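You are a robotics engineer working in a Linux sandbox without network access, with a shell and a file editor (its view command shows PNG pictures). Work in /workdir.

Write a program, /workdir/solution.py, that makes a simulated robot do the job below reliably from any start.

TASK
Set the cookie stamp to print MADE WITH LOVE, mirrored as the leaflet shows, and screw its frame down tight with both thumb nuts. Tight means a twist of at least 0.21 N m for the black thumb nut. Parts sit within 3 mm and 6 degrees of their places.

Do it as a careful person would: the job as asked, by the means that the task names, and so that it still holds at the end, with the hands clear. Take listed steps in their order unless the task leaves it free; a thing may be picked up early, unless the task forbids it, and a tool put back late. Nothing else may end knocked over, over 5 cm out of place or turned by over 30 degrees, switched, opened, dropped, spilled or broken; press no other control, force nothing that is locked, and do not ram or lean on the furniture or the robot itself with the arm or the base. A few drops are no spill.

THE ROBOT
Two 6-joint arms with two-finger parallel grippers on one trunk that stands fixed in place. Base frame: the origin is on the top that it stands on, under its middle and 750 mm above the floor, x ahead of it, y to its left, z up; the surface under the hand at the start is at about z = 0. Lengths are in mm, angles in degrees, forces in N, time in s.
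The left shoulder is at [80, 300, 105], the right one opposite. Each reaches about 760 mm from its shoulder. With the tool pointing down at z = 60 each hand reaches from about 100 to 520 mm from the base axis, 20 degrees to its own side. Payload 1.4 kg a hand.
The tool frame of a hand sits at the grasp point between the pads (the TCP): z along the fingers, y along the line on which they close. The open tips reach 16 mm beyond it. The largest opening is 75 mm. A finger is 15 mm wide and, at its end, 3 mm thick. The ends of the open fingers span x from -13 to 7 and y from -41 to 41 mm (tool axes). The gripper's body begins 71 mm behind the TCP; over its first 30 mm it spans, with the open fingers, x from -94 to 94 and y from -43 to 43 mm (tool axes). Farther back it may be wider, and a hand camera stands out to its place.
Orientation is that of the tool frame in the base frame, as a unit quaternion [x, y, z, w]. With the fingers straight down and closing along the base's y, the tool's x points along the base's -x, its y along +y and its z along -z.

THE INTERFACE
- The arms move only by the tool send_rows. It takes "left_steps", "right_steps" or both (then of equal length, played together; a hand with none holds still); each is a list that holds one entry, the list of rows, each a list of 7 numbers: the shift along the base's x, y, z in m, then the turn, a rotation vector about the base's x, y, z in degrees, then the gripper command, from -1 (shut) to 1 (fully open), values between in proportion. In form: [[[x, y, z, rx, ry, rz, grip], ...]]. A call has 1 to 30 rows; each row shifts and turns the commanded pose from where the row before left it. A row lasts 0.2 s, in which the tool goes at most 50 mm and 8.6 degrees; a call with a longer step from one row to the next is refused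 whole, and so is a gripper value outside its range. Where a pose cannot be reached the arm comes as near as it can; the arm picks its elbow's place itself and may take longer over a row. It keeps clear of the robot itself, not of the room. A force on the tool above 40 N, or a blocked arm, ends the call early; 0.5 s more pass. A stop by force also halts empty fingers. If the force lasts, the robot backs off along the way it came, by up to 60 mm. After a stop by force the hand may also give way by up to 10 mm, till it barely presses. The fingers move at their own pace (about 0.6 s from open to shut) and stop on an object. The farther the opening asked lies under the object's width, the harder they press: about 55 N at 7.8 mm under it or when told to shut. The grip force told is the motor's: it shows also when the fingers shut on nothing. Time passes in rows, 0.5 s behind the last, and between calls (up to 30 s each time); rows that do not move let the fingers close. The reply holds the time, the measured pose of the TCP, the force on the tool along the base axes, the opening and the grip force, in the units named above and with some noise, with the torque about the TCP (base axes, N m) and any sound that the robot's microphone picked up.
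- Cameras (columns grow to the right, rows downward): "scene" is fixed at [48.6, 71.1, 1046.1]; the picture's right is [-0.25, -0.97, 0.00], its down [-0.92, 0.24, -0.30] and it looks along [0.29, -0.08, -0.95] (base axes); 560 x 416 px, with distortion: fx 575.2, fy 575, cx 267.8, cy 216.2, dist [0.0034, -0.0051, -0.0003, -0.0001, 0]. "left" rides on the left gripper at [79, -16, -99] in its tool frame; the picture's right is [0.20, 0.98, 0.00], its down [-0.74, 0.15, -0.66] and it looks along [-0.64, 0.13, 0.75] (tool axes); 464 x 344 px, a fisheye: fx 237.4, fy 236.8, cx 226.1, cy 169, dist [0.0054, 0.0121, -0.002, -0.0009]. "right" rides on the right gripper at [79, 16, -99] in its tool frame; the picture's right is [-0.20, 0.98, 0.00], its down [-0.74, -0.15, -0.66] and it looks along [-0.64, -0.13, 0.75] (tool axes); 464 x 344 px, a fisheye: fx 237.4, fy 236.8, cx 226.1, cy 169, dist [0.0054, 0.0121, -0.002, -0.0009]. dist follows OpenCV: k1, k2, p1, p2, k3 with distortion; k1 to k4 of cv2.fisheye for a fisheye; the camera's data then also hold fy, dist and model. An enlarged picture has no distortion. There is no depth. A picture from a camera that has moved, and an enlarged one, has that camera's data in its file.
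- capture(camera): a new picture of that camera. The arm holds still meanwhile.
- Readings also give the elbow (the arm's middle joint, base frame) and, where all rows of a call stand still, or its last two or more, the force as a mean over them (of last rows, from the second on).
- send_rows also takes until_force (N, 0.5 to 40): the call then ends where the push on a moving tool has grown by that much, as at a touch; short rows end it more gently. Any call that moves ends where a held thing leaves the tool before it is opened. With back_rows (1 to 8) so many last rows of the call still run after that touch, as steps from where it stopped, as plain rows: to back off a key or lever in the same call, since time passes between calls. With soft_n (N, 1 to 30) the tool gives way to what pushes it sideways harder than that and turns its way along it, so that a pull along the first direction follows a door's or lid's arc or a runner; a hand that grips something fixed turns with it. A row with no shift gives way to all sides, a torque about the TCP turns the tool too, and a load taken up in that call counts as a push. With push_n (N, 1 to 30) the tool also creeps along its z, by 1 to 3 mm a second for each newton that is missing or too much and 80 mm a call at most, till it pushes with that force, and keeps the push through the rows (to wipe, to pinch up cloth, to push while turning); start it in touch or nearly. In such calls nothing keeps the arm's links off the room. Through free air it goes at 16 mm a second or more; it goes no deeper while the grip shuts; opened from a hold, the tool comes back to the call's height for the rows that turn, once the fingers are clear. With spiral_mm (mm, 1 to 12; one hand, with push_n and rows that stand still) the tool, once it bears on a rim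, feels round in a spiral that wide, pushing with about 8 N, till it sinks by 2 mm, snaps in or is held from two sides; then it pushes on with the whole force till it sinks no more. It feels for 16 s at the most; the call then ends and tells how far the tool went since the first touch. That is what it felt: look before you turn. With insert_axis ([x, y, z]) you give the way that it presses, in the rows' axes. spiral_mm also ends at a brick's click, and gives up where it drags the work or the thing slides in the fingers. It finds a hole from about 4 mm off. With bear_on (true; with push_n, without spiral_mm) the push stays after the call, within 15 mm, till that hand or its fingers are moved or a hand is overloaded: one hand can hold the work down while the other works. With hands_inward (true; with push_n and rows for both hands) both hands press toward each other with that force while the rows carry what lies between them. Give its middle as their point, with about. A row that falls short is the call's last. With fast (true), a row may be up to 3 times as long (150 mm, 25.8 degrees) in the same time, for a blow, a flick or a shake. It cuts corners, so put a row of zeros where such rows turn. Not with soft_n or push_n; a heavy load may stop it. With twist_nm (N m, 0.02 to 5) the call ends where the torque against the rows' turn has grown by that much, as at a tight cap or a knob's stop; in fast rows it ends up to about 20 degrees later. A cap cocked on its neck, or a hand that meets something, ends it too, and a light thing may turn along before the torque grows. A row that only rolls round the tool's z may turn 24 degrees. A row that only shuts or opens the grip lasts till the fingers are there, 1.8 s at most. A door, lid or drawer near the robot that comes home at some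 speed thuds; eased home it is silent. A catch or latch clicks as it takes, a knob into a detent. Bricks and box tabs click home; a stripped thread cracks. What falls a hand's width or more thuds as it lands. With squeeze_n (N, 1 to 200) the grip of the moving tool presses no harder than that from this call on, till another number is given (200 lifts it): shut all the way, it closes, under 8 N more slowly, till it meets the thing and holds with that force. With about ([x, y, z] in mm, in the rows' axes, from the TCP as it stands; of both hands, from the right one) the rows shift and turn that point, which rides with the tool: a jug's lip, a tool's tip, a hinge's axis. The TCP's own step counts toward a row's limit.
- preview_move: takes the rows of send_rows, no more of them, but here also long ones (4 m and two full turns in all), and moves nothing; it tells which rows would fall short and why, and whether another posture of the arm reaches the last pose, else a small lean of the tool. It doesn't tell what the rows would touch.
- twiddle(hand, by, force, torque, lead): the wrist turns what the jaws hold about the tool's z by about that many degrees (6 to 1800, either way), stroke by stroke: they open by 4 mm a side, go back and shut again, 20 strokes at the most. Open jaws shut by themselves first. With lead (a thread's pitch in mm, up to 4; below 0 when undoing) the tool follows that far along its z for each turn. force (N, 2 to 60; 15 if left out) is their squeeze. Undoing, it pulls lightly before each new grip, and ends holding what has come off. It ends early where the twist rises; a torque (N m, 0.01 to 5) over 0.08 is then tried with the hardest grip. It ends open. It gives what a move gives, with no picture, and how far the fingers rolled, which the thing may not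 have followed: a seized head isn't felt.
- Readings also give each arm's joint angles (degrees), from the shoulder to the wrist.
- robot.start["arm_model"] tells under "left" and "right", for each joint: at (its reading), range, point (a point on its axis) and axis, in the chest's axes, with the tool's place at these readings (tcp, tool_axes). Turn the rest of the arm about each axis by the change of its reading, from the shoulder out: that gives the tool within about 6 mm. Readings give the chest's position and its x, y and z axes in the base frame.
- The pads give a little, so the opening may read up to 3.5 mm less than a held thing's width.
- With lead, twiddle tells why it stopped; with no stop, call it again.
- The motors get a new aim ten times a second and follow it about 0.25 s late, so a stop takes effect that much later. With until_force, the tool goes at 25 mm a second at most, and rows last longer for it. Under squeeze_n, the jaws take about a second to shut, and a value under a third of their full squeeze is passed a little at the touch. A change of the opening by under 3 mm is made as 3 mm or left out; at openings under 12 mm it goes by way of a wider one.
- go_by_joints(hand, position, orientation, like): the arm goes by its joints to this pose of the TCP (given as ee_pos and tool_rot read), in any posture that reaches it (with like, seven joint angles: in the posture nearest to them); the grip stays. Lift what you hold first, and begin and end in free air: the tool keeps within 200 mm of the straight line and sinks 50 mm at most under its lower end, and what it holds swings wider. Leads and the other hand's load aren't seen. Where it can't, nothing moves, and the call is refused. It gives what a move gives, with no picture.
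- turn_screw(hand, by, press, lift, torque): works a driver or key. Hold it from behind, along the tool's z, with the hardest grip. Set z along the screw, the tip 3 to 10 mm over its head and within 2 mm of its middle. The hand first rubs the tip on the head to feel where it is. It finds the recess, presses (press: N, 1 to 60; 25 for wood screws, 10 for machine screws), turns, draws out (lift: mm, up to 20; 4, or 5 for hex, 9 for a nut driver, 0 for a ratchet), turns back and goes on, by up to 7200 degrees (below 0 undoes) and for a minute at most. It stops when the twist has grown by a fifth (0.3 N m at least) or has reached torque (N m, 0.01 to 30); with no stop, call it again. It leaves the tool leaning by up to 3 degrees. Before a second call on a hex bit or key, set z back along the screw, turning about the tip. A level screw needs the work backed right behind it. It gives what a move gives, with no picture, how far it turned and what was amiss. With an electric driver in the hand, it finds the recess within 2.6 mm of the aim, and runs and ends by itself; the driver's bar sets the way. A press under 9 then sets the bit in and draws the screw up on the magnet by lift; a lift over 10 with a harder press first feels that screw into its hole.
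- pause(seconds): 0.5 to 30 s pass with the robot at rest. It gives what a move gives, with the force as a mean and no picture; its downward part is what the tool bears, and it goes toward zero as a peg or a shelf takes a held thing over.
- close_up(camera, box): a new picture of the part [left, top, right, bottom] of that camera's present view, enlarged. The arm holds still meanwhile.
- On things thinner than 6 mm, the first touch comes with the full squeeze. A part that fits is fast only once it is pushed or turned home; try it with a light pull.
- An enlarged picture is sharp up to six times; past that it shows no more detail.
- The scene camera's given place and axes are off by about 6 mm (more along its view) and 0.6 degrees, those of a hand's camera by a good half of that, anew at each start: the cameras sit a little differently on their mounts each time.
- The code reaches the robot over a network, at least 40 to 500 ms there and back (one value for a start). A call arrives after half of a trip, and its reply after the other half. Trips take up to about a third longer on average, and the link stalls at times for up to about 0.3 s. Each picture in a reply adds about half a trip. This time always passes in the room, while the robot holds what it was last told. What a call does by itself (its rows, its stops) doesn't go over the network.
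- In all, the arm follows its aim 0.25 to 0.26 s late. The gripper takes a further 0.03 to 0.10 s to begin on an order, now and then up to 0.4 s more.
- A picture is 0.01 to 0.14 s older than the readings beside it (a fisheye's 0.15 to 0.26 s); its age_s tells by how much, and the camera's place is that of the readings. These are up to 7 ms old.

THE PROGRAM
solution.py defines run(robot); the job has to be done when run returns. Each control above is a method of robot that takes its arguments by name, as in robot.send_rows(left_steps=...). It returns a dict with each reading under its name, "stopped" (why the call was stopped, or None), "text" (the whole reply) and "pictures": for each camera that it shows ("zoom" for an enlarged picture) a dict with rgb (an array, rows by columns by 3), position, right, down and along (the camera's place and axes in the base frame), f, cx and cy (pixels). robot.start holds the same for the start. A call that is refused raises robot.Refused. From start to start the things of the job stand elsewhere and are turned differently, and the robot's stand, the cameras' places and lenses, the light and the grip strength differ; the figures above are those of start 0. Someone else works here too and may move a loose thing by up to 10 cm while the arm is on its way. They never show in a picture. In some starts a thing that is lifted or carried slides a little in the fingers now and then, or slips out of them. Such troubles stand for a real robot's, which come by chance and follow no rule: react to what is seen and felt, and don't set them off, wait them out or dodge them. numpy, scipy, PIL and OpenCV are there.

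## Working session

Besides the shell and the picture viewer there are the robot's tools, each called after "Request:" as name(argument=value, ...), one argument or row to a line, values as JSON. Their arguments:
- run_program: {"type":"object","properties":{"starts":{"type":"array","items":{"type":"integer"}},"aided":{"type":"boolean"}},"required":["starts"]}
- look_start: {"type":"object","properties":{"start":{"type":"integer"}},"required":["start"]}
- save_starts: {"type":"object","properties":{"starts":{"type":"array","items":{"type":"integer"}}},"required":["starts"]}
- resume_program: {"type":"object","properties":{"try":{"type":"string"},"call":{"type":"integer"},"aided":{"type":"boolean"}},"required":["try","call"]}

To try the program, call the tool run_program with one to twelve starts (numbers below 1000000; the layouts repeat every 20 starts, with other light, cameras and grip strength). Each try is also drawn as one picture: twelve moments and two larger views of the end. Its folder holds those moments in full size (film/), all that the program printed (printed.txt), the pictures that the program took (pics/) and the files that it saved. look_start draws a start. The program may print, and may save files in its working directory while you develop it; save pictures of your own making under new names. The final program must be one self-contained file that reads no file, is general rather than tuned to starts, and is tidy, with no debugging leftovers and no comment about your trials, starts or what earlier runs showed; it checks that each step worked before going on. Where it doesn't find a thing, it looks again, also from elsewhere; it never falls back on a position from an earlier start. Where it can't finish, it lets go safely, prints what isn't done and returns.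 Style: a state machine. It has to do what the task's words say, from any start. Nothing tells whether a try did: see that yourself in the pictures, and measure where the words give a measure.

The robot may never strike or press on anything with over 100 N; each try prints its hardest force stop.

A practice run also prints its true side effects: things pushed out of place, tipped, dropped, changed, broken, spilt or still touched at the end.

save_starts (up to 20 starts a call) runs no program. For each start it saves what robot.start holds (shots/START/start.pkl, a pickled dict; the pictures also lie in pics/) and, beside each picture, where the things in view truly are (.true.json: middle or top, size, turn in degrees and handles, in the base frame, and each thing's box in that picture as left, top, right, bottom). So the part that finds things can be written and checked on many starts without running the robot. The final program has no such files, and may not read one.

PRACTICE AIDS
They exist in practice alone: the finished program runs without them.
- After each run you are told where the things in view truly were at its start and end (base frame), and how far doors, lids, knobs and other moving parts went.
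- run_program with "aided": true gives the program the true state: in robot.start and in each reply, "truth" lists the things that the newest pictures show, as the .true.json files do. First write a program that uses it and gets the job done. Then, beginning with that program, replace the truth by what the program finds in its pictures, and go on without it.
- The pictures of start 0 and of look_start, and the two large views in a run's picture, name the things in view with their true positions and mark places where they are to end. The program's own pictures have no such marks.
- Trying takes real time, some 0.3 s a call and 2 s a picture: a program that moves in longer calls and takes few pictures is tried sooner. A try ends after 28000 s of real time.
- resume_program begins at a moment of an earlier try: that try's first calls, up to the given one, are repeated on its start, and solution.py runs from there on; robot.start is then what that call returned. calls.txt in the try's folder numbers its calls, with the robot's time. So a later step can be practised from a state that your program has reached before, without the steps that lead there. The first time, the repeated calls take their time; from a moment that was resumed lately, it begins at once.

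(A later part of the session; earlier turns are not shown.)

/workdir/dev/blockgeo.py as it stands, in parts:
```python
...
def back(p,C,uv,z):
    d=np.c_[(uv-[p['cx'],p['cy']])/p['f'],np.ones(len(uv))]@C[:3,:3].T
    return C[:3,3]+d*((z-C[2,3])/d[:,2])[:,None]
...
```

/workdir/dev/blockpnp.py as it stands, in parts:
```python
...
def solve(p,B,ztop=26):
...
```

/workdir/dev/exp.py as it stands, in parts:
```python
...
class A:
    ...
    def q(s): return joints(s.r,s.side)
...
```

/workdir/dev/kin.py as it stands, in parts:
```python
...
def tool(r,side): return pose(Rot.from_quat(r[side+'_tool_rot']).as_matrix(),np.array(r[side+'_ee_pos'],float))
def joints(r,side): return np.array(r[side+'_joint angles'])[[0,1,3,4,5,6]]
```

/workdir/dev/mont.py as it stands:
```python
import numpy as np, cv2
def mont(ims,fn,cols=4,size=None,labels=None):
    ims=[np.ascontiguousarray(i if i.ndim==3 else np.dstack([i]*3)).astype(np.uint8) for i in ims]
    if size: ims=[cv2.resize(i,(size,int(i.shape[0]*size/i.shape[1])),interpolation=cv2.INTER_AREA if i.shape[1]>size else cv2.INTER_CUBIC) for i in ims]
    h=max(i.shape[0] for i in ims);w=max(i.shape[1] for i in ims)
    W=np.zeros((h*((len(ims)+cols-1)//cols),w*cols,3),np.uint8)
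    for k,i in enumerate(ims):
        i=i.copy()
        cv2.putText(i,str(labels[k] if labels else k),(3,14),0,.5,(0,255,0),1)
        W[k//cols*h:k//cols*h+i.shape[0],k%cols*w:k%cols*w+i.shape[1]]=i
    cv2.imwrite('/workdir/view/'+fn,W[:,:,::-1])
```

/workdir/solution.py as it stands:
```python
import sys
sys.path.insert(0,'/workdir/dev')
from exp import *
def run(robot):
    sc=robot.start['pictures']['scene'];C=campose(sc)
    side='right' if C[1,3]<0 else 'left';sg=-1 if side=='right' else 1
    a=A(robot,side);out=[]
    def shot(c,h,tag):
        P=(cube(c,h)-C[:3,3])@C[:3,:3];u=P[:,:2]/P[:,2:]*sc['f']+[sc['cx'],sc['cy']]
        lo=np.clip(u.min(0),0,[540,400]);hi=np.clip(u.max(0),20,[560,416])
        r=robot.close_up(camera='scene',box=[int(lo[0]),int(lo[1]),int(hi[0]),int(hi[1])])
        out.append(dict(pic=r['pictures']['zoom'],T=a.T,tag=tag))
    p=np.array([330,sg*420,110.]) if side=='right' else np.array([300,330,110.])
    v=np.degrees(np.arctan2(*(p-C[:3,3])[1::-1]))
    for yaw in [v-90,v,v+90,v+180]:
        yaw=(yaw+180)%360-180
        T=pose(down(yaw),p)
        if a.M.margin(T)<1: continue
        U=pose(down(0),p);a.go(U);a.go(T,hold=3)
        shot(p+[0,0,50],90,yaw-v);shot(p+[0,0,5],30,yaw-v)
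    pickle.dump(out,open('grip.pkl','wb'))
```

```bash
mkdir -p /workdir/src && cd /workdir
cat > src/10_geometry.py <<'EOF'
# ----------------------------------------------------------------------------------------------
# Poses: 4 x 4 matrices, lengths in mm, angles in degrees
# ----------------------------------------------------------------------------------------------

inv = np.linalg.inv
norm = np.linalg.norm


def pose(rotation, position=(0, 0, 0)):
    out = np.eye(4)
    out[:3, :3] = rotation
    out[:3, 3] = position
    return out


def shift(x, y, z):
    return pose(np.eye(3), (x, y, z))


def turn(rx, ry, rz):
    """The pose that turns by a rotation vector."""
    return pose(cv2.Rodrigues(np.radians(np.array([rx, ry, rz], float)))[0])


def spin(angle):
    return turn(0, 0, angle)


def displacement(six):
    return shift(*six[:3]) @ turn(*six[3:])


def rotation_vector(matrix):
    return Rotation.from_matrix(matrix[:3, :3]).as_rotvec(degrees=True)


def difference(a, b):
    """Shift and turn that lead from pose a to pose b, in the axes of a."""
    relative = inv(a) @ b
    return np.r_[relative[:3, 3], rotation_vector(relative)]


def apply(matrix, points):
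    return np.asarray(points, float) @ matrix[:3, :3].T + matrix[:3, 3]


def wrap(angle, period=360.0):
    return (angle + period / 2) % period - period / 2


def bearing(vector):
    return math.degrees(math.atan2(vector[1], vector[0]))


def heading(angle):
    return np.array([math.cos(math.radians(angle)), math.sin(math.radians(angle)), 0.0])


def yaw_of(matrix):
    return bearing(matrix[:3, 0])


def lean_of(matrix):
    """Angle between the pose's z and the vertical."""
    return math.degrees(math.acos(np.clip(matrix[2, 2], -1, 1)))


def levelled(matrix):
    return shift(*matrix[:3, 3]) @ spin(yaw_of(matrix))


def apart(a, b):
    """Level distance between two poses."""
    return norm(a[:2, 3] - b[:2, 3])


DOWN = turn(0, 180, 0)  # the tool pointing down, its camera toward -x

EOF
cat > src/40_kinematics.py <<'EOF'
# ----------------------------------------------------------------------------------------------
# Arm kinematics
# ----------------------------------------------------------------------------------------------


class Chain:
    """One arm as six angles: swing, shoulder, elbow, wrist pitch, wrist side lean and roll."""

    def __init__(self, start, side):
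        model = start["arm_model"][side]
        chest = pose(np.array(start["chest axes"]).T, start["chest position"])
        used = [i for i, axis in enumerate(model["axis"]) if any(axis)]
        points = apply(chest, np.array(model["point"])[used])
        axes = np.array(model["axis"])[used] @ chest[:3, :3].T
        tool_axes = Rotation.from_matrix(np.array(model["tool_axes"]).T).as_matrix()
        self.start_tool = chest @ pose(tool_axes, model["tcp"])
        centre = points[5] + axes[5] * ((points[4] - points[5]) @ axes[5])
        self.foot = points[0][:2]
        self.shoulder = (norm(points[1][:2] - self.foot), points[1][2])
        self.links = (norm(points[2] - points[1]), norm(points[3] - points[2]), norm(centre - points[3]))
        self.wrist = apply(inv(self.start_tool), centre)
        here = self.inverse(self.start_tool)
        ahead, left, up = heading(here[0]), heading(here[0] + 90), np.array([0, 0, 1])
        signs = np.sign(np.sum(axes * [up, left, left, left, ahead, -self.start_tool[:3, 2]], axis=1))
        travel = np.array(model["range"])[used] - np.array(model["at"])[used, None]
        self.low, self.high = np.sort(here[:, None] + signs[:, None] * travel, axis=1).T

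    def forward(self, q):
        pitches = np.radians(np.cumsum(q[1:4]))
        out = self.shoulder[0] + np.cos(pitches) @ self.links
        height = self.shoulder[1] - np.sin(pitches) @ self.links
        hand = turn(0, sum(q[1:4]) - 90, 0) @ turn(q[4], 0, 0) @ spin(q[5]) @ DOWN
        return shift(*self.foot, 0) @ spin(q[0]) @ shift(out, 0, height) @ hand @ shift(*-self.wrist)

    def inverse(self, tool):
        """The angles that give this tool pose, or None if it lies too far away."""
        centre = apply(tool, self.wrist)
        dx, dy = centre[:2] - self.foot
        swing = math.atan2(dy, dx)
        c, s = math.cos(swing), math.sin(swing)
        local = np.array([[c, s, 0], [-s, c, 0], [0, 0, 1]]) @ tool[:3, :3]
        pitch = math.atan2(-local[2, 2], local[0, 2])
        side = math.asin(max(-1.0, min(1.0, local[1, 2])))
        ahead = np.array([math.sin(pitch), 0, math.cos(pitch)])
        roll = math.atan2(-ahead @ local[:, 1], -ahead @ local[:, 0])
        upper, fore, hand = self.links
        out = math.hypot(dx, dy) - self.shoulder[0] - hand * math.cos(pitch)
        down = self.shoulder[1] - centre[2] - hand * math.sin(pitch)
        bend = (out * out + down * down - upper * upper - fore * fore) / (2 * upper * fore)
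        if abs(bend) >= 1:
            return None
        elbow = math.acos(bend)
        shoulder = math.atan2(down, out) - math.atan2(fore * math.sin(elbow), upper + fore * bend)
        return np.degrees([swing, shoulder, elbow, pitch - shoulder - elbow, side, roll])

    def margin(self, q):
        """Degrees left to the nearest joint limit."""
        return min((q - self.low).min(), (self.high - q).min())

EOF
cat > src/00_head.py <<'EOF'
"""Sets the cookie stamp to print MADE WITH LOVE and screws its frame down."""

import math
from collections import Counter
from dataclasses import dataclass, field

import cv2
import numpy as np
from scipy.optimize import least_squares
from scipy.spatial import ConvexHull
from scipy.spatial.transform import Rotation

EOF
cat > src/30_vision.py <<'EOF'
# ----------------------------------------------------------------------------------------------
# Pictures, and fitting shapes to their edges
# ----------------------------------------------------------------------------------------------


class View:
    """A picture with the pose of its camera and the things known to stand in the way."""

    def __init__(self, picture, camera, blockers=()):
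        self.rgb = cv2.GaussianBlur(picture["rgb"].astype(np.float32), (0, 0), 0.7)
        self.camera = camera
        self.focal = np.array([picture["f"], picture.get("fy", picture["f"])], float)
        self.middle = np.array([picture["cx"], picture["cy"]], float)
        self.fisheye = np.array(picture["dist"][:4], float) if picture.get("model") == "fisheye" else None
        self.size = np.array(self.rgb.shape[1::-1])
        self.blockers = list(blockers)

    @property
    def eye(self):
        return self.camera[:3, 3]

    def project(self, points):
        local = (np.asarray(points, float) - self.eye) @ self.camera[:3, :3]
        if self.fisheye is None:
            return local[..., :2] / np.maximum(local[..., 2:], 5.0) * self.focal + self.middle
        off_axis = norm(local[..., :2], axis=-1, keepdims=True) + 1e-9
        angle = np.minimum(np.arctan2(off_axis, local[..., 2:]), 1.5)
        angle = angle * np.polyval(np.r_[self.fisheye[::-1], 1], angle ** 2)
        return local[..., :2] / off_axis * angle * self.focal + self.middle

    def on_level(self, pixel, height):
        """Where the ray through a pixel meets the level plane at that height."""
        flat = (np.asarray(pixel, float) - self.middle) / self.focal
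        if self.fisheye is not None:
            flat = cv2.fisheye.undistortPoints(flat.reshape(1, 1, 2), np.eye(3), self.fisheye).ravel()
        ray = self.camera[:3, :3] @ np.r_[flat, 1]
        return self.eye + ray * (height - self.eye[2]) / min(ray[2], -1e-3)

    def scale(self, point):
        """Pixels for each mm at that point."""
        steps = self.project(point + np.vstack([np.zeros(3), self.camera[:3, :2].T]))
        return norm(steps[1:] - steps[0], axis=1).mean()

    def contains(self, pixels, border=0):
        return np.all((pixels >= border) & (pixels <= self.size - 1 - border), axis=-1)

    def sample(self, image, pixels):
        pixels = pixels.astype(np.float32)
        return cv2.remap(image, pixels[..., 0], pixels[..., 1], cv2.INTER_LINEAR, borderMode=cv2.BORDER_REPLICATE)

    def blocked(self, grow=1.0):
        """Mask of the pixels that the blockers hide, widened by so many mm."""
        mask = np.zeros(self.rgb.shape[:2], np.uint8)
        for points in self.blockers:
            hull = cv2.convexHull(np.round(self.project(points)).astype(np.int32))
            cv2.fillConvexPoly(mask, hull, 1)
            width = 2 * grow * self.focal[0] / norm(points.mean(axis=0) - self.eye)
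            cv2.polylines(mask, [hull], True, 1, int(max(1, round(width))))
        return mask > 0

    def from_above(self, image, centre, half, step):
        """The image laid onto the level plane through centre, and where it is known."""
        ticks = np.arange(-half, half + step / 2, step)
        x, y = np.meshgrid(ticks, ticks)
        pixels = self.project(centre + np.stack([x, y, 0 * x], axis=-1))
        clear = self.sample((~self.blocked(3.0) & (self.rgb.sum(axis=2) > 6)).astype(np.float32), pixels)
        return self.sample(image, pixels), self.contains(pixels, 2) & (clear > 0.99)

    def tint(self, weights):
        return self.rgb @ np.array(weights, np.float32)

    def share(self, weights):
        """A tint as a share of the brightness."""
        return self.tint(weights) / (self.rgb.sum(axis=2) + 20)


PINK, WOOD, DARK = (1, -2, 1), (0.5, 0.7, -1.2), (-0.5, -0.4, 0)
BLOCKED = 255


@dataclass
class Fit:
    pose: np.ndarray
    support: float  # share of the visible outline that lies on edges of the picture
    count: int  # points of the outline that were visible


def paint(view, parts, place):
    """Label picture of convex parts, later ones over earlier ones, and each part's outline."""
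    labels = np.zeros(view.rgb.shape[:2], np.uint8)
    outlines = []
    for points, label in parts:
        pixels = np.clip(view.project(apply(place, points)), -5000, 5000)
        order = cv2.convexHull(pixels.astype(np.float32), returnPoints=False).ravel()
        cv2.fillConvexPoly(labels, np.round(pixels[order] * 16).astype(np.int32), label, shift=4)
        outlines.append((points[order], label))
    return labels, outlines


def outline_points(view, parts, place, edges, hidden, spacing):
    """Points on the visible borders between labels, their outward normals and their kind."""
    labels, outlines = paint(view, parts, place)
    labels[hidden] = BLOCKED
    first = np.vstack([corners for corners, _ in outlines])
    second = np.vstack([np.roll(corners, -1, axis=0) for corners, _ in outlines])
    owner = np.concatenate([[label] * len(corners) for corners, label in outlines])
    ends = np.r_[0, np.cumsum(norm(second - first, axis=1))]
    marks = np.arange(spacing / 2, ends[-1], spacing)
    side = np.searchsorted(ends, marks) - 1
    along = (second - first)[side] / np.diff(ends)[side, None]
    points = first[side] + along * (marks - ends[side])[:, None]
    pixels = view.project(apply(place, points))
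    tangents = view.project(apply(place, points + 0.1 * along)) - pixels
    normals = tangents[:, ::-1] * [1, -1] / (norm(tangents, axis=1, keepdims=True) + 1e-9)

    def label_at(offset):
        u, v = np.clip(np.round(pixels + offset * normals), 0, view.size - 1).astype(int).T
        return labels[v, u].astype(int)

    inner, outer, beyond = label_at(-1.5), label_at(1.8), label_at(3.0)
    kind = np.full(len(points), -1)
    for index, (inside, outside) in enumerate(edges):
        kind[(owner[side] == inside) & (inner == inside) & (outer == outside) & (beyond == outside)] = index
    keep = (kind >= 0) & view.contains(pixels, 4)
    return points[keep], normals[keep], kind[keep]


def find_edges(view, pixels, normals, kind, edges, reach):
    """Offset in pixels of the best edge along each normal, and how clear that edge is."""
    step = max(0.5, reach / 16)
    offsets = np.arange(-math.ceil(reach / step) - 3, math.ceil(reach / step) + 4) * step
    across = pixels[:, None] + offsets[None, :, None] * normals[:, None]
    sideways = (normals[:, ::-1] * [1, -1])[:, None]
    colours = sum(view.sample(view.rgb, across + k * sideways) for k in (-1.5, 0, 1.5)) / 3
    fall = (colours[:, :-2] - colours[:, 2:]) / (2 * step)
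    slope = norm(fall, axis=2) / 1.5
    for index, tint in enumerate(edges.values()):
        if tint is not None:
            slope[kind == index] = np.maximum(fall[kind == index] @ np.array(tint, np.float32), 0)
    offsets = offsets[1:-1]
    peaks = (slope[:, 1:-1] >= slope[:, :-2]) & (slope[:, 1:-1] >= slope[:, 2:])
    merit = np.sqrt(slope[:, 1:-1]) * peaks * np.exp(-0.5 * (offsets[1:-1] / reach) ** 2)
    best = merit.argmax(axis=1) + 1
    rows = np.arange(len(best))
    near = np.abs(offsets - offsets[best, None]) <= max(2.0, 2 * step)
    mass = np.maximum(slope - 0.6 * slope[rows, best, None], 0) * near + 1e-9
    clarity = np.clip((slope[rows, best] - 1.2) / 3.0, 0, 1) * (merit[rows, best - 1] > 0)
    return (mass @ offsets) / mass.sum(axis=1), clarity


def fit_shape(views, shape, guess, sigma, reaches, prior=None):
    """Moves a shape till its outline lies on the edges of the pictures.

    sigma tells how far it may stray from the prior pose (three shifts and three turns in its own
    axes), reaches how many mm to search for edges in each round.
    """
    prior = guess if prior is None else prior
    place = guess.copy()
    hidden = [view.blocked() for view in views]
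    stiffness = 1 / np.asarray(sigma, float) ** 2
    support, count = 0.0, 0
    for reach in reaches:
        seen = []
        for view, mask in zip(views, hidden):
            parts = shape.parts(apply(inv(place), view.eye))
            points, normals, kind = outline_points(view, parts, place, shape.edges, mask, shape.spacing)
            if len(points) < 6:
                continue
            world = apply(place, points)
            pixels = view.project(world)
            pixel_reach = max(2.0, reach * view.scale(np.median(world, axis=0)))
            offsets, clarity = find_edges(view, pixels, normals, kind, shape.edges, pixel_reach)
            jacobian = np.stack([np.sum((view.project(apply(place @ displacement(nudge), points)) - pixels)
                                        * normals, axis=1) / 0.05 for nudge in np.eye(6) * 0.05], axis=1)
            tolerance = max(0.9, 0.13 * view.scale(np.median(world, axis=0)))
            seen.append((jacobian, offsets, clarity, np.full(len(points), pixel_reach), np.full(len(points), tolerance)))
        if not seen:
            return Fit(place, 0.0, 0)
        jacobian, offsets, clarity, pixel_reach, tolerance = (np.concatenate(x) for x in zip(*seen))
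        strayed = difference(prior, place)
        change = np.zeros(6)
        for narrow in (1.0, 0.6, 0.4, 0.25, 0.2):
            width = np.maximum(pixel_reach * narrow, tolerance)
            weight = clarity / (1 + ((offsets - jacobian @ change) / width) ** 2) ** 2
            weight *= min(1.0, 60 / len(offsets)) / (0.5 * width) ** 2
            change = np.linalg.solve(jacobian.T @ (jacobian * weight[:, None]) + np.diag(stiffness),
                                     jacobian.T @ (offsets * weight) - stiffness * strayed)
        place = place @ displacement(change)
        on_edge = (np.abs(offsets - jacobian @ change) < 1.5 * tolerance) & (clarity > 0.3)
        support, count = float(on_edge.mean()), len(offsets)
    return Fit(place, support, count)


def search_flat(views, polygons, centre, half, count=3):
    """Likely level poses of a flat figure that looks the same when turned half round.

    The pictures are laid onto the level plane through centre, and the figure's sides are matched
    with the edges of the same direction there.
    """
    step = 2.0
    strength, known = 0, 0
    for view in views:
        plan, valid = view.from_above(np.log(view.rgb + 25), centre, half, step / 2)
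        gx, gy = (cv2.Sobel(plan, cv2.CV_32F, *order, scale=1 / 8) for order in ((1, 0), (0, 1)))
        doubled = ((gx + 1j * gy) ** 2).sum(axis=2)
        doubled = doubled / (np.abs(doubled) + 0.04 ** 2)
        valid = cv2.erode(valid.astype(np.uint8), np.ones((5, 5), np.uint8))
        strength, known = strength + doubled * valid, known + valid
    strength = strength / np.maximum(known, 1)
    channels = [cv2.GaussianBlur(part.astype(np.float32), (0, 0), 1.2)[::2, ::2].copy()
                for part in (strength.real, strength.imag)]
    sides = [(a, b) for polygon in polygons for a, b in zip(polygon, np.roll(polygon, -1, axis=0))]
    points = np.vstack([np.linspace(a, b, int(norm(b - a)) + 1) for a, b in sides])
    angles = np.concatenate([[bearing(b - a) + 90] * (int(norm(b - a)) + 1) for a, b in sides])
    radius = int(norm(points, axis=1).max() / step) + 1
    found = []
    for yaw in range(-180, 0, 2):
        u, v = np.round(points @ spin(yaw)[:2, :2].T / step).astype(int).T + radius
        score = 0
        for channel, wave in zip(channels, (np.cos, np.sin)):
            kernel = np.zeros((2 * radius + 1, 2 * radius + 1), np.float32)
            np.add.at(kernel, (v, u), wave(np.radians(2 * (angles + yaw))) / len(points))
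            score = score + cv2.filter2D(channel, -1, kernel, borderType=cv2.BORDER_CONSTANT)
        _, best, _, (u, v) = cv2.minMaxLoc(score)
        found.append((best, shift(*(centre + [u * step - half, v * step - half, 0])) @ spin(yaw)))
    chosen = []
    for _, place in sorted(found, key=lambda item: -item[0]):
        if all(apart(place, other) > 8 or abs(wrap(yaw_of(place) - yaw_of(other), 180)) > 8 for other in chosen):
            chosen.append(place)
    return chosen[:count]

EOF
cat > src/20_shapes.py <<'EOF'
# ----------------------------------------------------------------------------------------------
# The parts
# ----------------------------------------------------------------------------------------------
EOF
cat > dev/lib.py <<'EOF'
import glob,sys,pickle,json,time
sys.path.insert(0,'/workdir/dev')
from mont import mont
for _f in sorted(glob.glob('/workdir/src/*.py')): exec(compile(open(_f).read(),_f,'exec'))
np.set_printoptions(precision=2,suppress=True,linewidth=200)
def campose(p): return pose(Rotation.from_matrix(np.array([p['right'],p['down'],p['along']],float).T).as_matrix(),p['position'])
def overlay(view,shape,place,k=2,crop=None,gamma=1):
    im=np.clip(255*(view.rgb/255)**gamma,0,255).astype(np.uint8)
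    im=cv2.resize(im,None,fx=k,fy=k,interpolation=cv2.INTER_CUBIC)
    pts,n,kind=outline_points(view,shape.parts(apply(inv(place),view.eye)),place,shape.edges,view.blocked(),shape.spacing)
    uv=(view.project(apply(place,pts))+.5)*k-.5
    for (u,v),c in zip(uv,kind): cv2.circle(im,(int(round(u*16)),int(round(v*16))),12,[(0,255,0),(0,120,255),(255,255,0),(0,255,255)][c%4],-1,cv2.LINE_AA,4)
    if crop and len(uv):
        c=(uv.min(0)+uv.max(0))/2;h=int(np.ptp(uv,axis=0).max()/2+crop*k)
        im=cv2.getRectSubPix(im,(2*h,2*h),tuple(np.round(c)))
    return im
EOF
python3 - <<'EOF'
import sys; sys.path.insert(0,'/workdir/dev')
from lib import *
from kin import tool,joints
for side in ['left','right']:
    d=pickle.load(open(f'/workdir/runs/004_start0/{side}.pkl','rb'));c=Chain(d['start'],side)
    print(c.foot,c.shoulder,c.links,c.wrist,c.low,c.high)
    D=[];E=[]
    for cmd,r in d['log']:
        T=tool(r,side);q=c.inverse(T);E.append(difference(T,c.forward(q)))
        D.append(q-joints(r,side)*([-1,1,1,1,1,1] if side=='left' else [1,1,1,1,-1,-1]))
    print(np.abs(E).max(0),np.mean(D,0),np.std(D,0))
EOF
```

```text
[ 60.1 299.9] (np.float64(20.000999975001243), np.float64(105.0)) (np.float64(264.0587434644042), np.float64(252.2499950445986), np.float64(74.04511703616727)) [ -44.06    0.02 -166.25] [-173.   -178.    -11.76  -74.24  -88.   -118.01] [148.    28.   161.24 101.76  88.   117.99]
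[0. 0. 0. 0. 0. 0.] [  0.   -90.03 -13.71  13.73 -90.01   0.01] [0.04 0.06 0.09 0.07 0.05 0.05]
[  60.1 -300.1] (np.float64(20.000999975001243), np.float64(105.0)) (np.float64(264.01236713457195), np.float64(252.245654075546), np.float64(73.93726869821472)) [ -44.01   -0.04 -166.29] [-148.   -178.    -11.77  -74.24  -88.   -118.  ] [173.    28.   161.23 101.76  88.   118.  ]
[0. 0. 0. 0. 0. 0.] [  0.02 -89.99 -13.76  13.75  90.    -0.02] [0.04 0.05 0.07 0.07 0.05 0.06]
```

```bash
cd /workdir && cat > src/20_shapes.py <<'EOF'
# ----------------------------------------------------------------------------------------------
# The parts, each as convex pieces with a label. "edges" names the borders between labels that
# show in a picture, with the tint that falls from the inside to the outside (None: any change).
# ----------------------------------------------------------------------------------------------

PINK, WOOD, DARK = (1, -2, 1), (0.5, 0.7, -1.2), (-0.5, -0.4, 0)
NOT_PINK, NOT_WOOD = (-1, 2, -1), (-0.5, -0.7, 1.2)


def rectangle(half_x, half_y, x=0.0, y=0.0):
    return np.array([[-1, -1], [1, -1], [1, 1], [-1, 1]]) * [half_x, half_y] + [x, y]


def circle(radius, x=0.0, y=0.0, corners=16):
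    return np.array([heading(a)[:2] for a in np.arange(corners) * 360 / corners]) * radius + [x, y]


def prism(polygon, *heights):
    return np.vstack([np.c_[polygon, np.full(len(polygon), float(z))] for z in heights])


class Block:
    """Origin in the middle of its top, x along the rows."""

    HEIGHT, POCKET_DEPTH, STUD_HEIGHT, STUD_X = 32.0, 9.0, 12.0, 92.5
    OUTLINE = rectangle(110, 62.5)
    POCKETS = [(21.5 * (column - 1.5), 34.0 * (1 - row)) for row in range(3) for column in range(4)]
    FIGURE = [rectangle(9.5, 9.5, x, y) for x, y in POCKETS] + [OUTLINE]
    edges = {(3, 2): NOT_WOOD, (2, 0): WOOD, (2, 1): None, (4, 2): NOT_WOOD, (1, 0): WOOD}
    spacing = 2.0

    def parts(self, eye):
        return ([(prism(self.OUTLINE, -self.HEIGHT, 0), 1), (prism(self.OUTLINE, 0), 2)]
                + [(prism(pocket, 0), 3) for pocket in self.FIGURE[:-1]]
                + [(prism(circle(3, x), 0, self.STUD_HEIGHT), 4) for x in (-self.STUD_X, self.STUD_X)])

EOF
sed -i '/^PINK, WOOD, DARK/d' src/30_vision.py
cat >> dev/lib.py <<'EOF'
def measured(view,shape,place,reach=1.0):
    pts,n,kind=outline_points(view,shape.parts(apply(inv(place),view.eye)),place,shape.edges,view.blocked(),shape.spacing)
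    w=apply(place,pts);uv=view.project(w);sc=view.scale(np.median(w,axis=0))
    o,c=find_edges(view,uv,n,kind,shape.edges,max(2,reach*sc));k=c>.5
    return uv[k]+o[k,None]*n[k],n[k],np.array([list(shape.edges)[i][0] for i in kind[k]]),sc
def edge_dist(view,shape,place,m):
    uv,n,lab,sc=m;A=[];B=[];L=[]
    for p,l in shape.parts(apply(inv(place),view.eye)):
        px=view.project(apply(place,p));h=px[cv2.convexHull(px.astype('f4'),returnPoints=False).ravel()];A.append(h);B.append(np.roll(h,-1,0));L+=[l]*len(h)
    A=np.vstack(A);B=np.vstack(B);t=B-A;ln=norm(t,axis=1)+1e-9;t=t/ln[:,None];N=t[:,::-1]*[1,-1]
    d=uv[:,None]-A;a=(d*t).sum(2);s=(d*N).sum(2);D=np.hypot(a-np.clip(a,0,ln),s)+100*((n@N.T<.8)|(lab[:,None]!=np.array(L)))
    i=D.argmin(1);r=np.arange(len(i));return np.clip(s[r,i],-20,20)/sc
def refine_dims(items,make,d0,sig=(50,50,50,20,20,20),dsig=1.0,reach=1.0,rounds=2):
    """items: [views, pose, extra]; make(dims, extra)->shape"""
    d=np.array(d0,float);d0=d.copy();n=len(d)
    for it in range(rounds):
        M=[[measured(v,make(d,e),T,reach) for v in vs] for vs,T,e in items]
        H=np.diag(1/np.broadcast_to(dsig,(n,))**2);g=H@(d0-d);back=[];allr=[]
        for (vs,T,e),ms in zip(items,M):
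            f=lambda dd,x: np.concatenate([edge_dist(v,make(dd,e),T@displacement(x),m) for v,m in zip(vs,ms)])
            r=f(d,np.zeros(6));Jd=np.array([(r-f(d+np.eye(n)[i]*.02,np.zeros(6)))/.02 for i in range(n)]).T;Jx=np.array([(r-f(d,np.eye(6)[i]*.02))/.02 for i in range(6)]).T
            w=1/(1+(r/.4)**2)**2/.2**2*((np.abs(Jd).max(1)<5)&(np.abs(Jx).max(1)<8));allr.append(r)
            Hx=np.linalg.inv(Jx.T@(Jx*w[:,None])+np.diag(1/np.array(sig)**2.));Hdx=Jd.T@(Jx*w[:,None]);gx=Jx.T@(w*r)
            H+=Jd.T@(Jd*w[:,None])-Hdx@Hx@Hdx.T;g+=Jd.T@(w*r)-Hdx@Hx@gx;back.append((Hx,Hdx,gx))
        dd=np.linalg.solve(H,g);d=d+dd
        for itx,(Hx,Hdx,gx) in zip(items,back): itx[1]=itx[1]@displacement(Hx@(gx-Hdx.T@dd))
        print(it,d,'mad',np.median(np.abs(np.concatenate(allr))).round(3))
    return d
EOF
cat > dev/t_block.py <<'EOF'
from lib import *
ALL=pickle.load(open('/workdir/data/pnp.pkl','rb'))
items=[];ims=[]
for key,(st,B,rec) in ALL.items():
    for r in rec[::2]:
        v=View(r['pic'],inv(r['CB']));t=time.time()
        f=fit_shape([v],Block(),displacement([2,-2,2,1,1,1]),[20]*3+[10]*3,[5,2,1,.5])
        items.append([[v],f.pose,None])
        if len(items)<6: print(difference(np.eye(4),f.pose),round(f.support,2),f.count,time.time()-t);ims.append(overlay(v,Block(),f.pose,1))
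def make(d,e):
    b=Block();b.HEIGHT=d[0];b.OUTLINE=rectangle(d[1],d[2],d[3],d[4]);b.STUD_HEIGHT=d[5];b.STUD_X=d[6];return b
d=refine_dims(items,make,[30,110,62.5,0,0,13,92.5],dsig=3,reach=3,rounds=4)
mont([overlay(i[0][0],make(d,0),i[1],1) for i in items[::5]],'a.png',4,400)
EOF
cd dev && python3 t_block.py
```

```text
[ 0.    0.06 -0.25  0.29  0.01 -0.01] 1.0 605 0.021392345428466797
[-0.    0.06 -0.2   0.17  0.16 -0.  ] 0.99 567 0.018733978271484375
[-0.03 -0.02  0.05  0.09  0.08  0.04] 0.99 602 0.018691539764404297
[ 0.    0.03 -0.07 -0.01  0.05 -0.  ] 0.92 568 0.016724824905395508
[ 0.    0.01 -0.06  0.14  0.   -0.03] 0.98 583 0.017406940460205078
0 [ 27.95 109.92  62.56   0.     0.03  13.64  92.33] mad 0.053
1 [ 27.75 109.92  62.57   0.     0.04  14.01  92.28] mad 0.045
2 [ 27.7  109.92  62.57   0.     0.04  14.24  92.25] mad 0.045
3 [ 27.69 109.91  62.57   0.     0.04  14.33  92.24] mad 0.045
```

View /workdir/view/a.png

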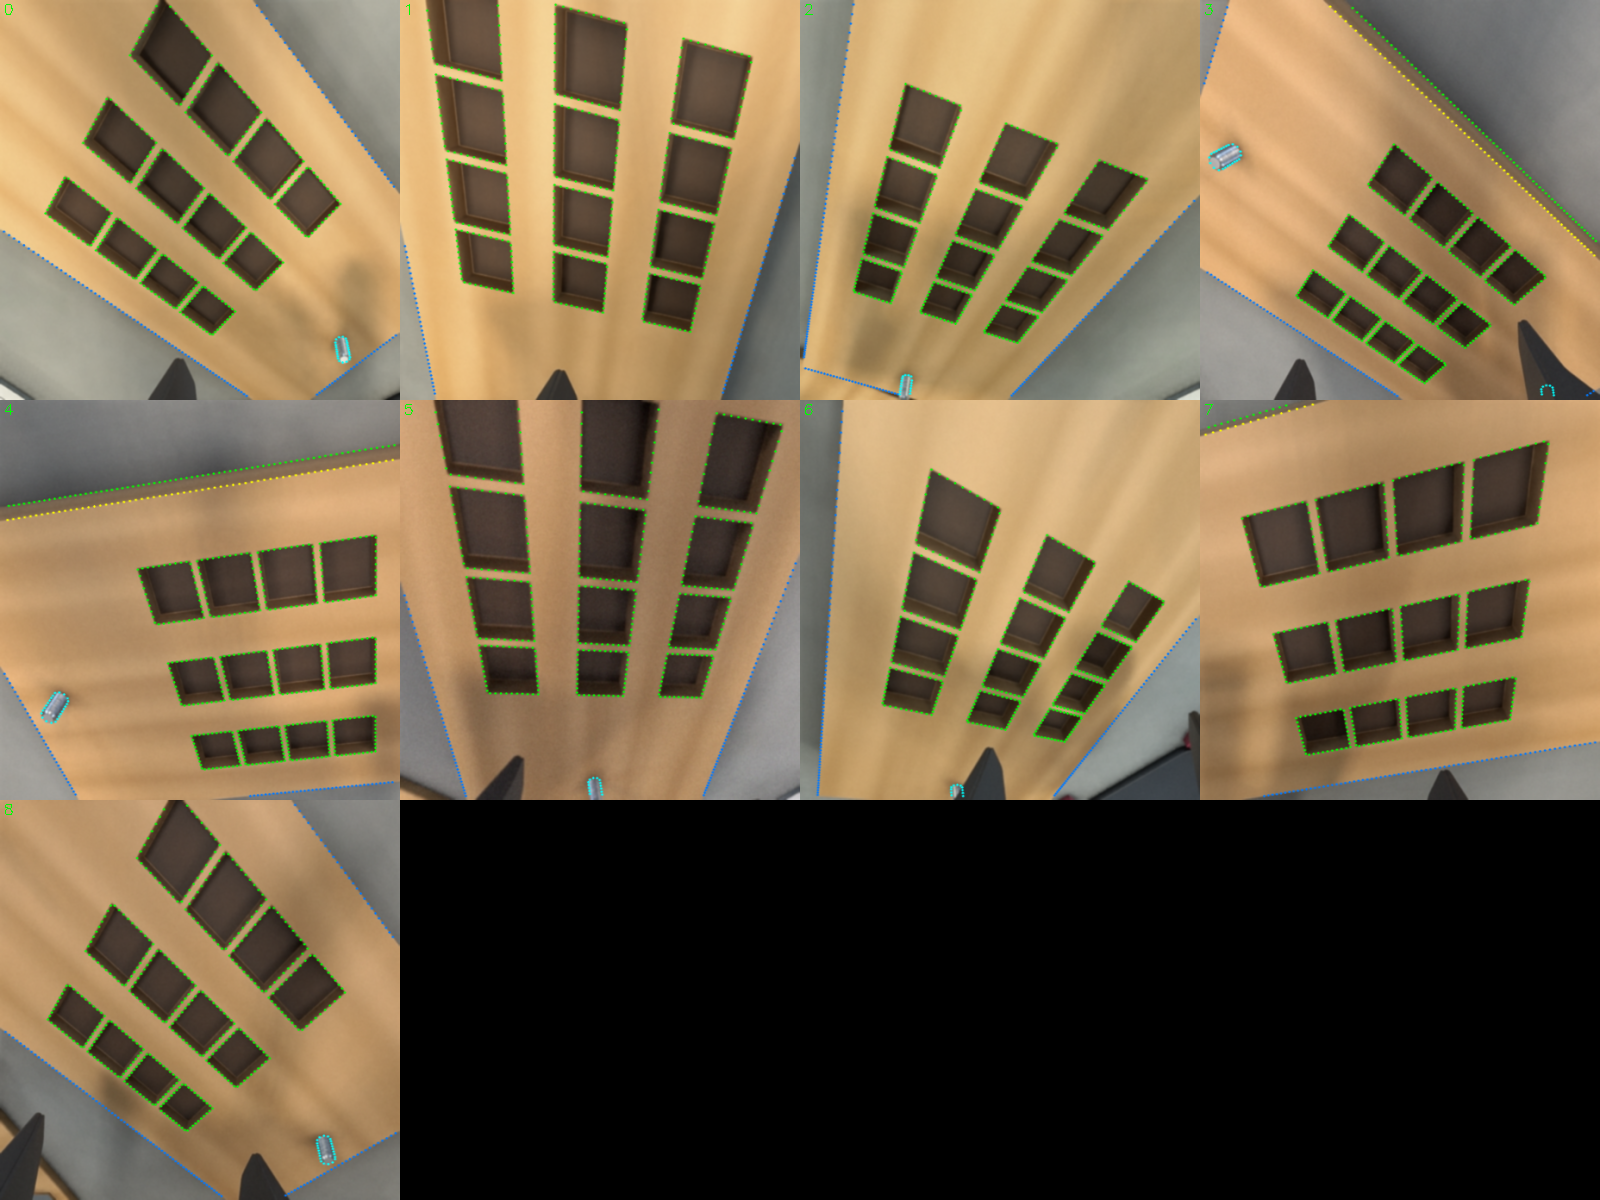

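```bash
cd /workdir && python3 - <<'EOF'
s=open('src/20_shapes.py').read()
s=s.replace("32.0, 9.0, 12.0, 92.5","28.0, 9.0, 16.0, 92.0")
s=s.replace("""[(prism(circle(3, x), 0, self.STUD_HEIGHT), 4) for x in (-self.STUD_X, self.STUD_X)])""","""[(self.stud(x), 4) for x in (-self.STUD_X, self.STUD_X)])

    def stud(self, x):
        return np.vstack([prism(circle(3, x), 0, self.STUD_HEIGHT - 1), prism(circle(2, x), self.STUD_HEIGHT)])""")
s+='''
class Fingers:
    """Both fingers in the tool's axes."""

    TIP = 16.0
    SECTIONS = [(16, -7, 2.2), (-4, -27, 5.6), (-38, -60, 21), (-60, -94, 25)]  # z, back edge, thickness
    edges = {(1, 0): DARK}
    spacing = 0.7

    def __init__(self, gap):
        self.gap = gap

    def pieces(self):
        for upper, lower in zip(self.SECTIONS[1:], self.SECTIONS):
            for side in (-1, 1):
                yield np.array([[x, side * (self.gap / 2 + y), z] for z, back, thick in (upper, lower)
                                for x in (back, 7) for y in (0, thick)], float)

    def parts(self, eye):
        pieces = list(self.pieces())
        return [(piece, BLOCKED) for piece in pieces[2:]] + [(piece, 1) for piece in pieces[:2]]

'''
open('src/20_shapes.py','w').write(s)
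EOF
cat > dev/t_fing.py <<'EOF'
from lib import *
from kin import tool
items=[];ims=[]
for run in ['005_start0','005_start9','005_start8']:
  for side in ['right','left']:
    d=pickle.load(open(f'/workdir/runs/{run}/{side}.pkl','rb'));c=Chain(d['start'],side)
    mount=inv(c.start_tool)@campose(d['start']['pictures'][side])
    for e in d['pics'][:15]:
        if e['box'] is None or (e['box'][0]==190)!=(e['tag'][1]<=-.5): continue
        v=View(e['pic'],mount);g=e['r'][side+'_finger_gap']
        best=None
        for dz in(-8,0,8):
          for dy in(-5,0,5):
            f=fit_shape([v],Fingers(g),shift(0,dy,dz),[10]*3+[.1]*3,[6,4,2,1,.5],prior=np.eye(4))
            if best is None or f.support>best.support: best=f
        f=best
        print(run,side,g,f.pose[:3,3],round(f.support,2),f.count)
        if side=='right' : ims.append(overlay(v,Fingers(g),f.pose,2,20,.6))
        if f.support>.6: items.append([[v],f.pose,g])
mont(ims[:10],'a.png',5,380)
EOF
cd dev && python3 t_fing.py
```

```text
005_start0 right 75.0 [ 9.2   1.78 -8.49] 0.7 186
005_start0 right 38.0 [ 9.29  1.79 -8.36] 0.66 186
005_start0 right 26.0 [ 9.69  1.91 -9.07] 0.7 190
005_start0 right 19.0 [ 9.84  2.17 -7.9 ] 0.5 147
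005_start0 right 0.0 [-6.15 -1.04 17.72] 0.94 65
005_start0 left 75.0 [-1.68 -0.75 -5.42] 0.69 186
005_start0 left 38.0 [-1.46 -0.65 -5.11] 0.68 186
005_start0 left 26.0 [-0.69 -0.84 -6.35] 0.74 168
005_start0 left 19.0 [-0.04 -1.12 -6.14] 0.55 139
005_start0 left 0.0 [-12.56   1.53  10.58] 0.92 65
005_start9 right 75.0 [ 1.14  3.4  -4.43] 0.7 186
005_start9 right 38.0 [ 1.22  3.34 -4.23] 0.68 186
005_start9 right 26.0 [ 1.63  3.44 -4.78] 0.71 201
005_start9 right 19.0 [ 1.81  3.7  -3.5 ] 0.47 145
005_start9 right 0.0 [-14.67   0.73  20.8 ] 0.92 65
005_start9 left 75.0 [ 4.9   0.31 -4.99] 0.67 186
005_start9 left 38.0 [ 4.96  0.55 -4.92] 0.67 186
005_start9 left 26.0 [ 6.01  0.17 -6.37] 0.69 163
005_start9 left 19.0 [ 7.3  -0.25 -8.33] 0.63 145
005_start9 left 0.0 [-9.31  3.86 18.97] 0.95 65
005_start8 right 75.0 [ 1.73  0.47 -5.22] 0.72 186
005_start8 right 38.0 [ 1.89  0.43 -4.7 ] 0.74 186
005_start8 right 26.0 [ 2.69  0.64 -6.35] 0.75 167
005_start8 right 19.0 [ 3.89  0.56 -4.29] 0.63 145
005_start8 right 0.0 [-10.28  -1.98  13.34] 0.92 65
005_start8 left 75.0 [-8.31 -3.38 18.38] 0.52 186
005_start8 left 38.0 [ 3.47 -0.05 -0.97] 0.61 186
005_start8 left 26.0 [ 3.63 -0.45 -3.71] 0.67 165
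005_start8 left 19.0 [ 6.41 -1.29 -9.04] 0.57 143
005_start8 left 0.0 [-0.2   0.25 -0.19] 0.66 64
```

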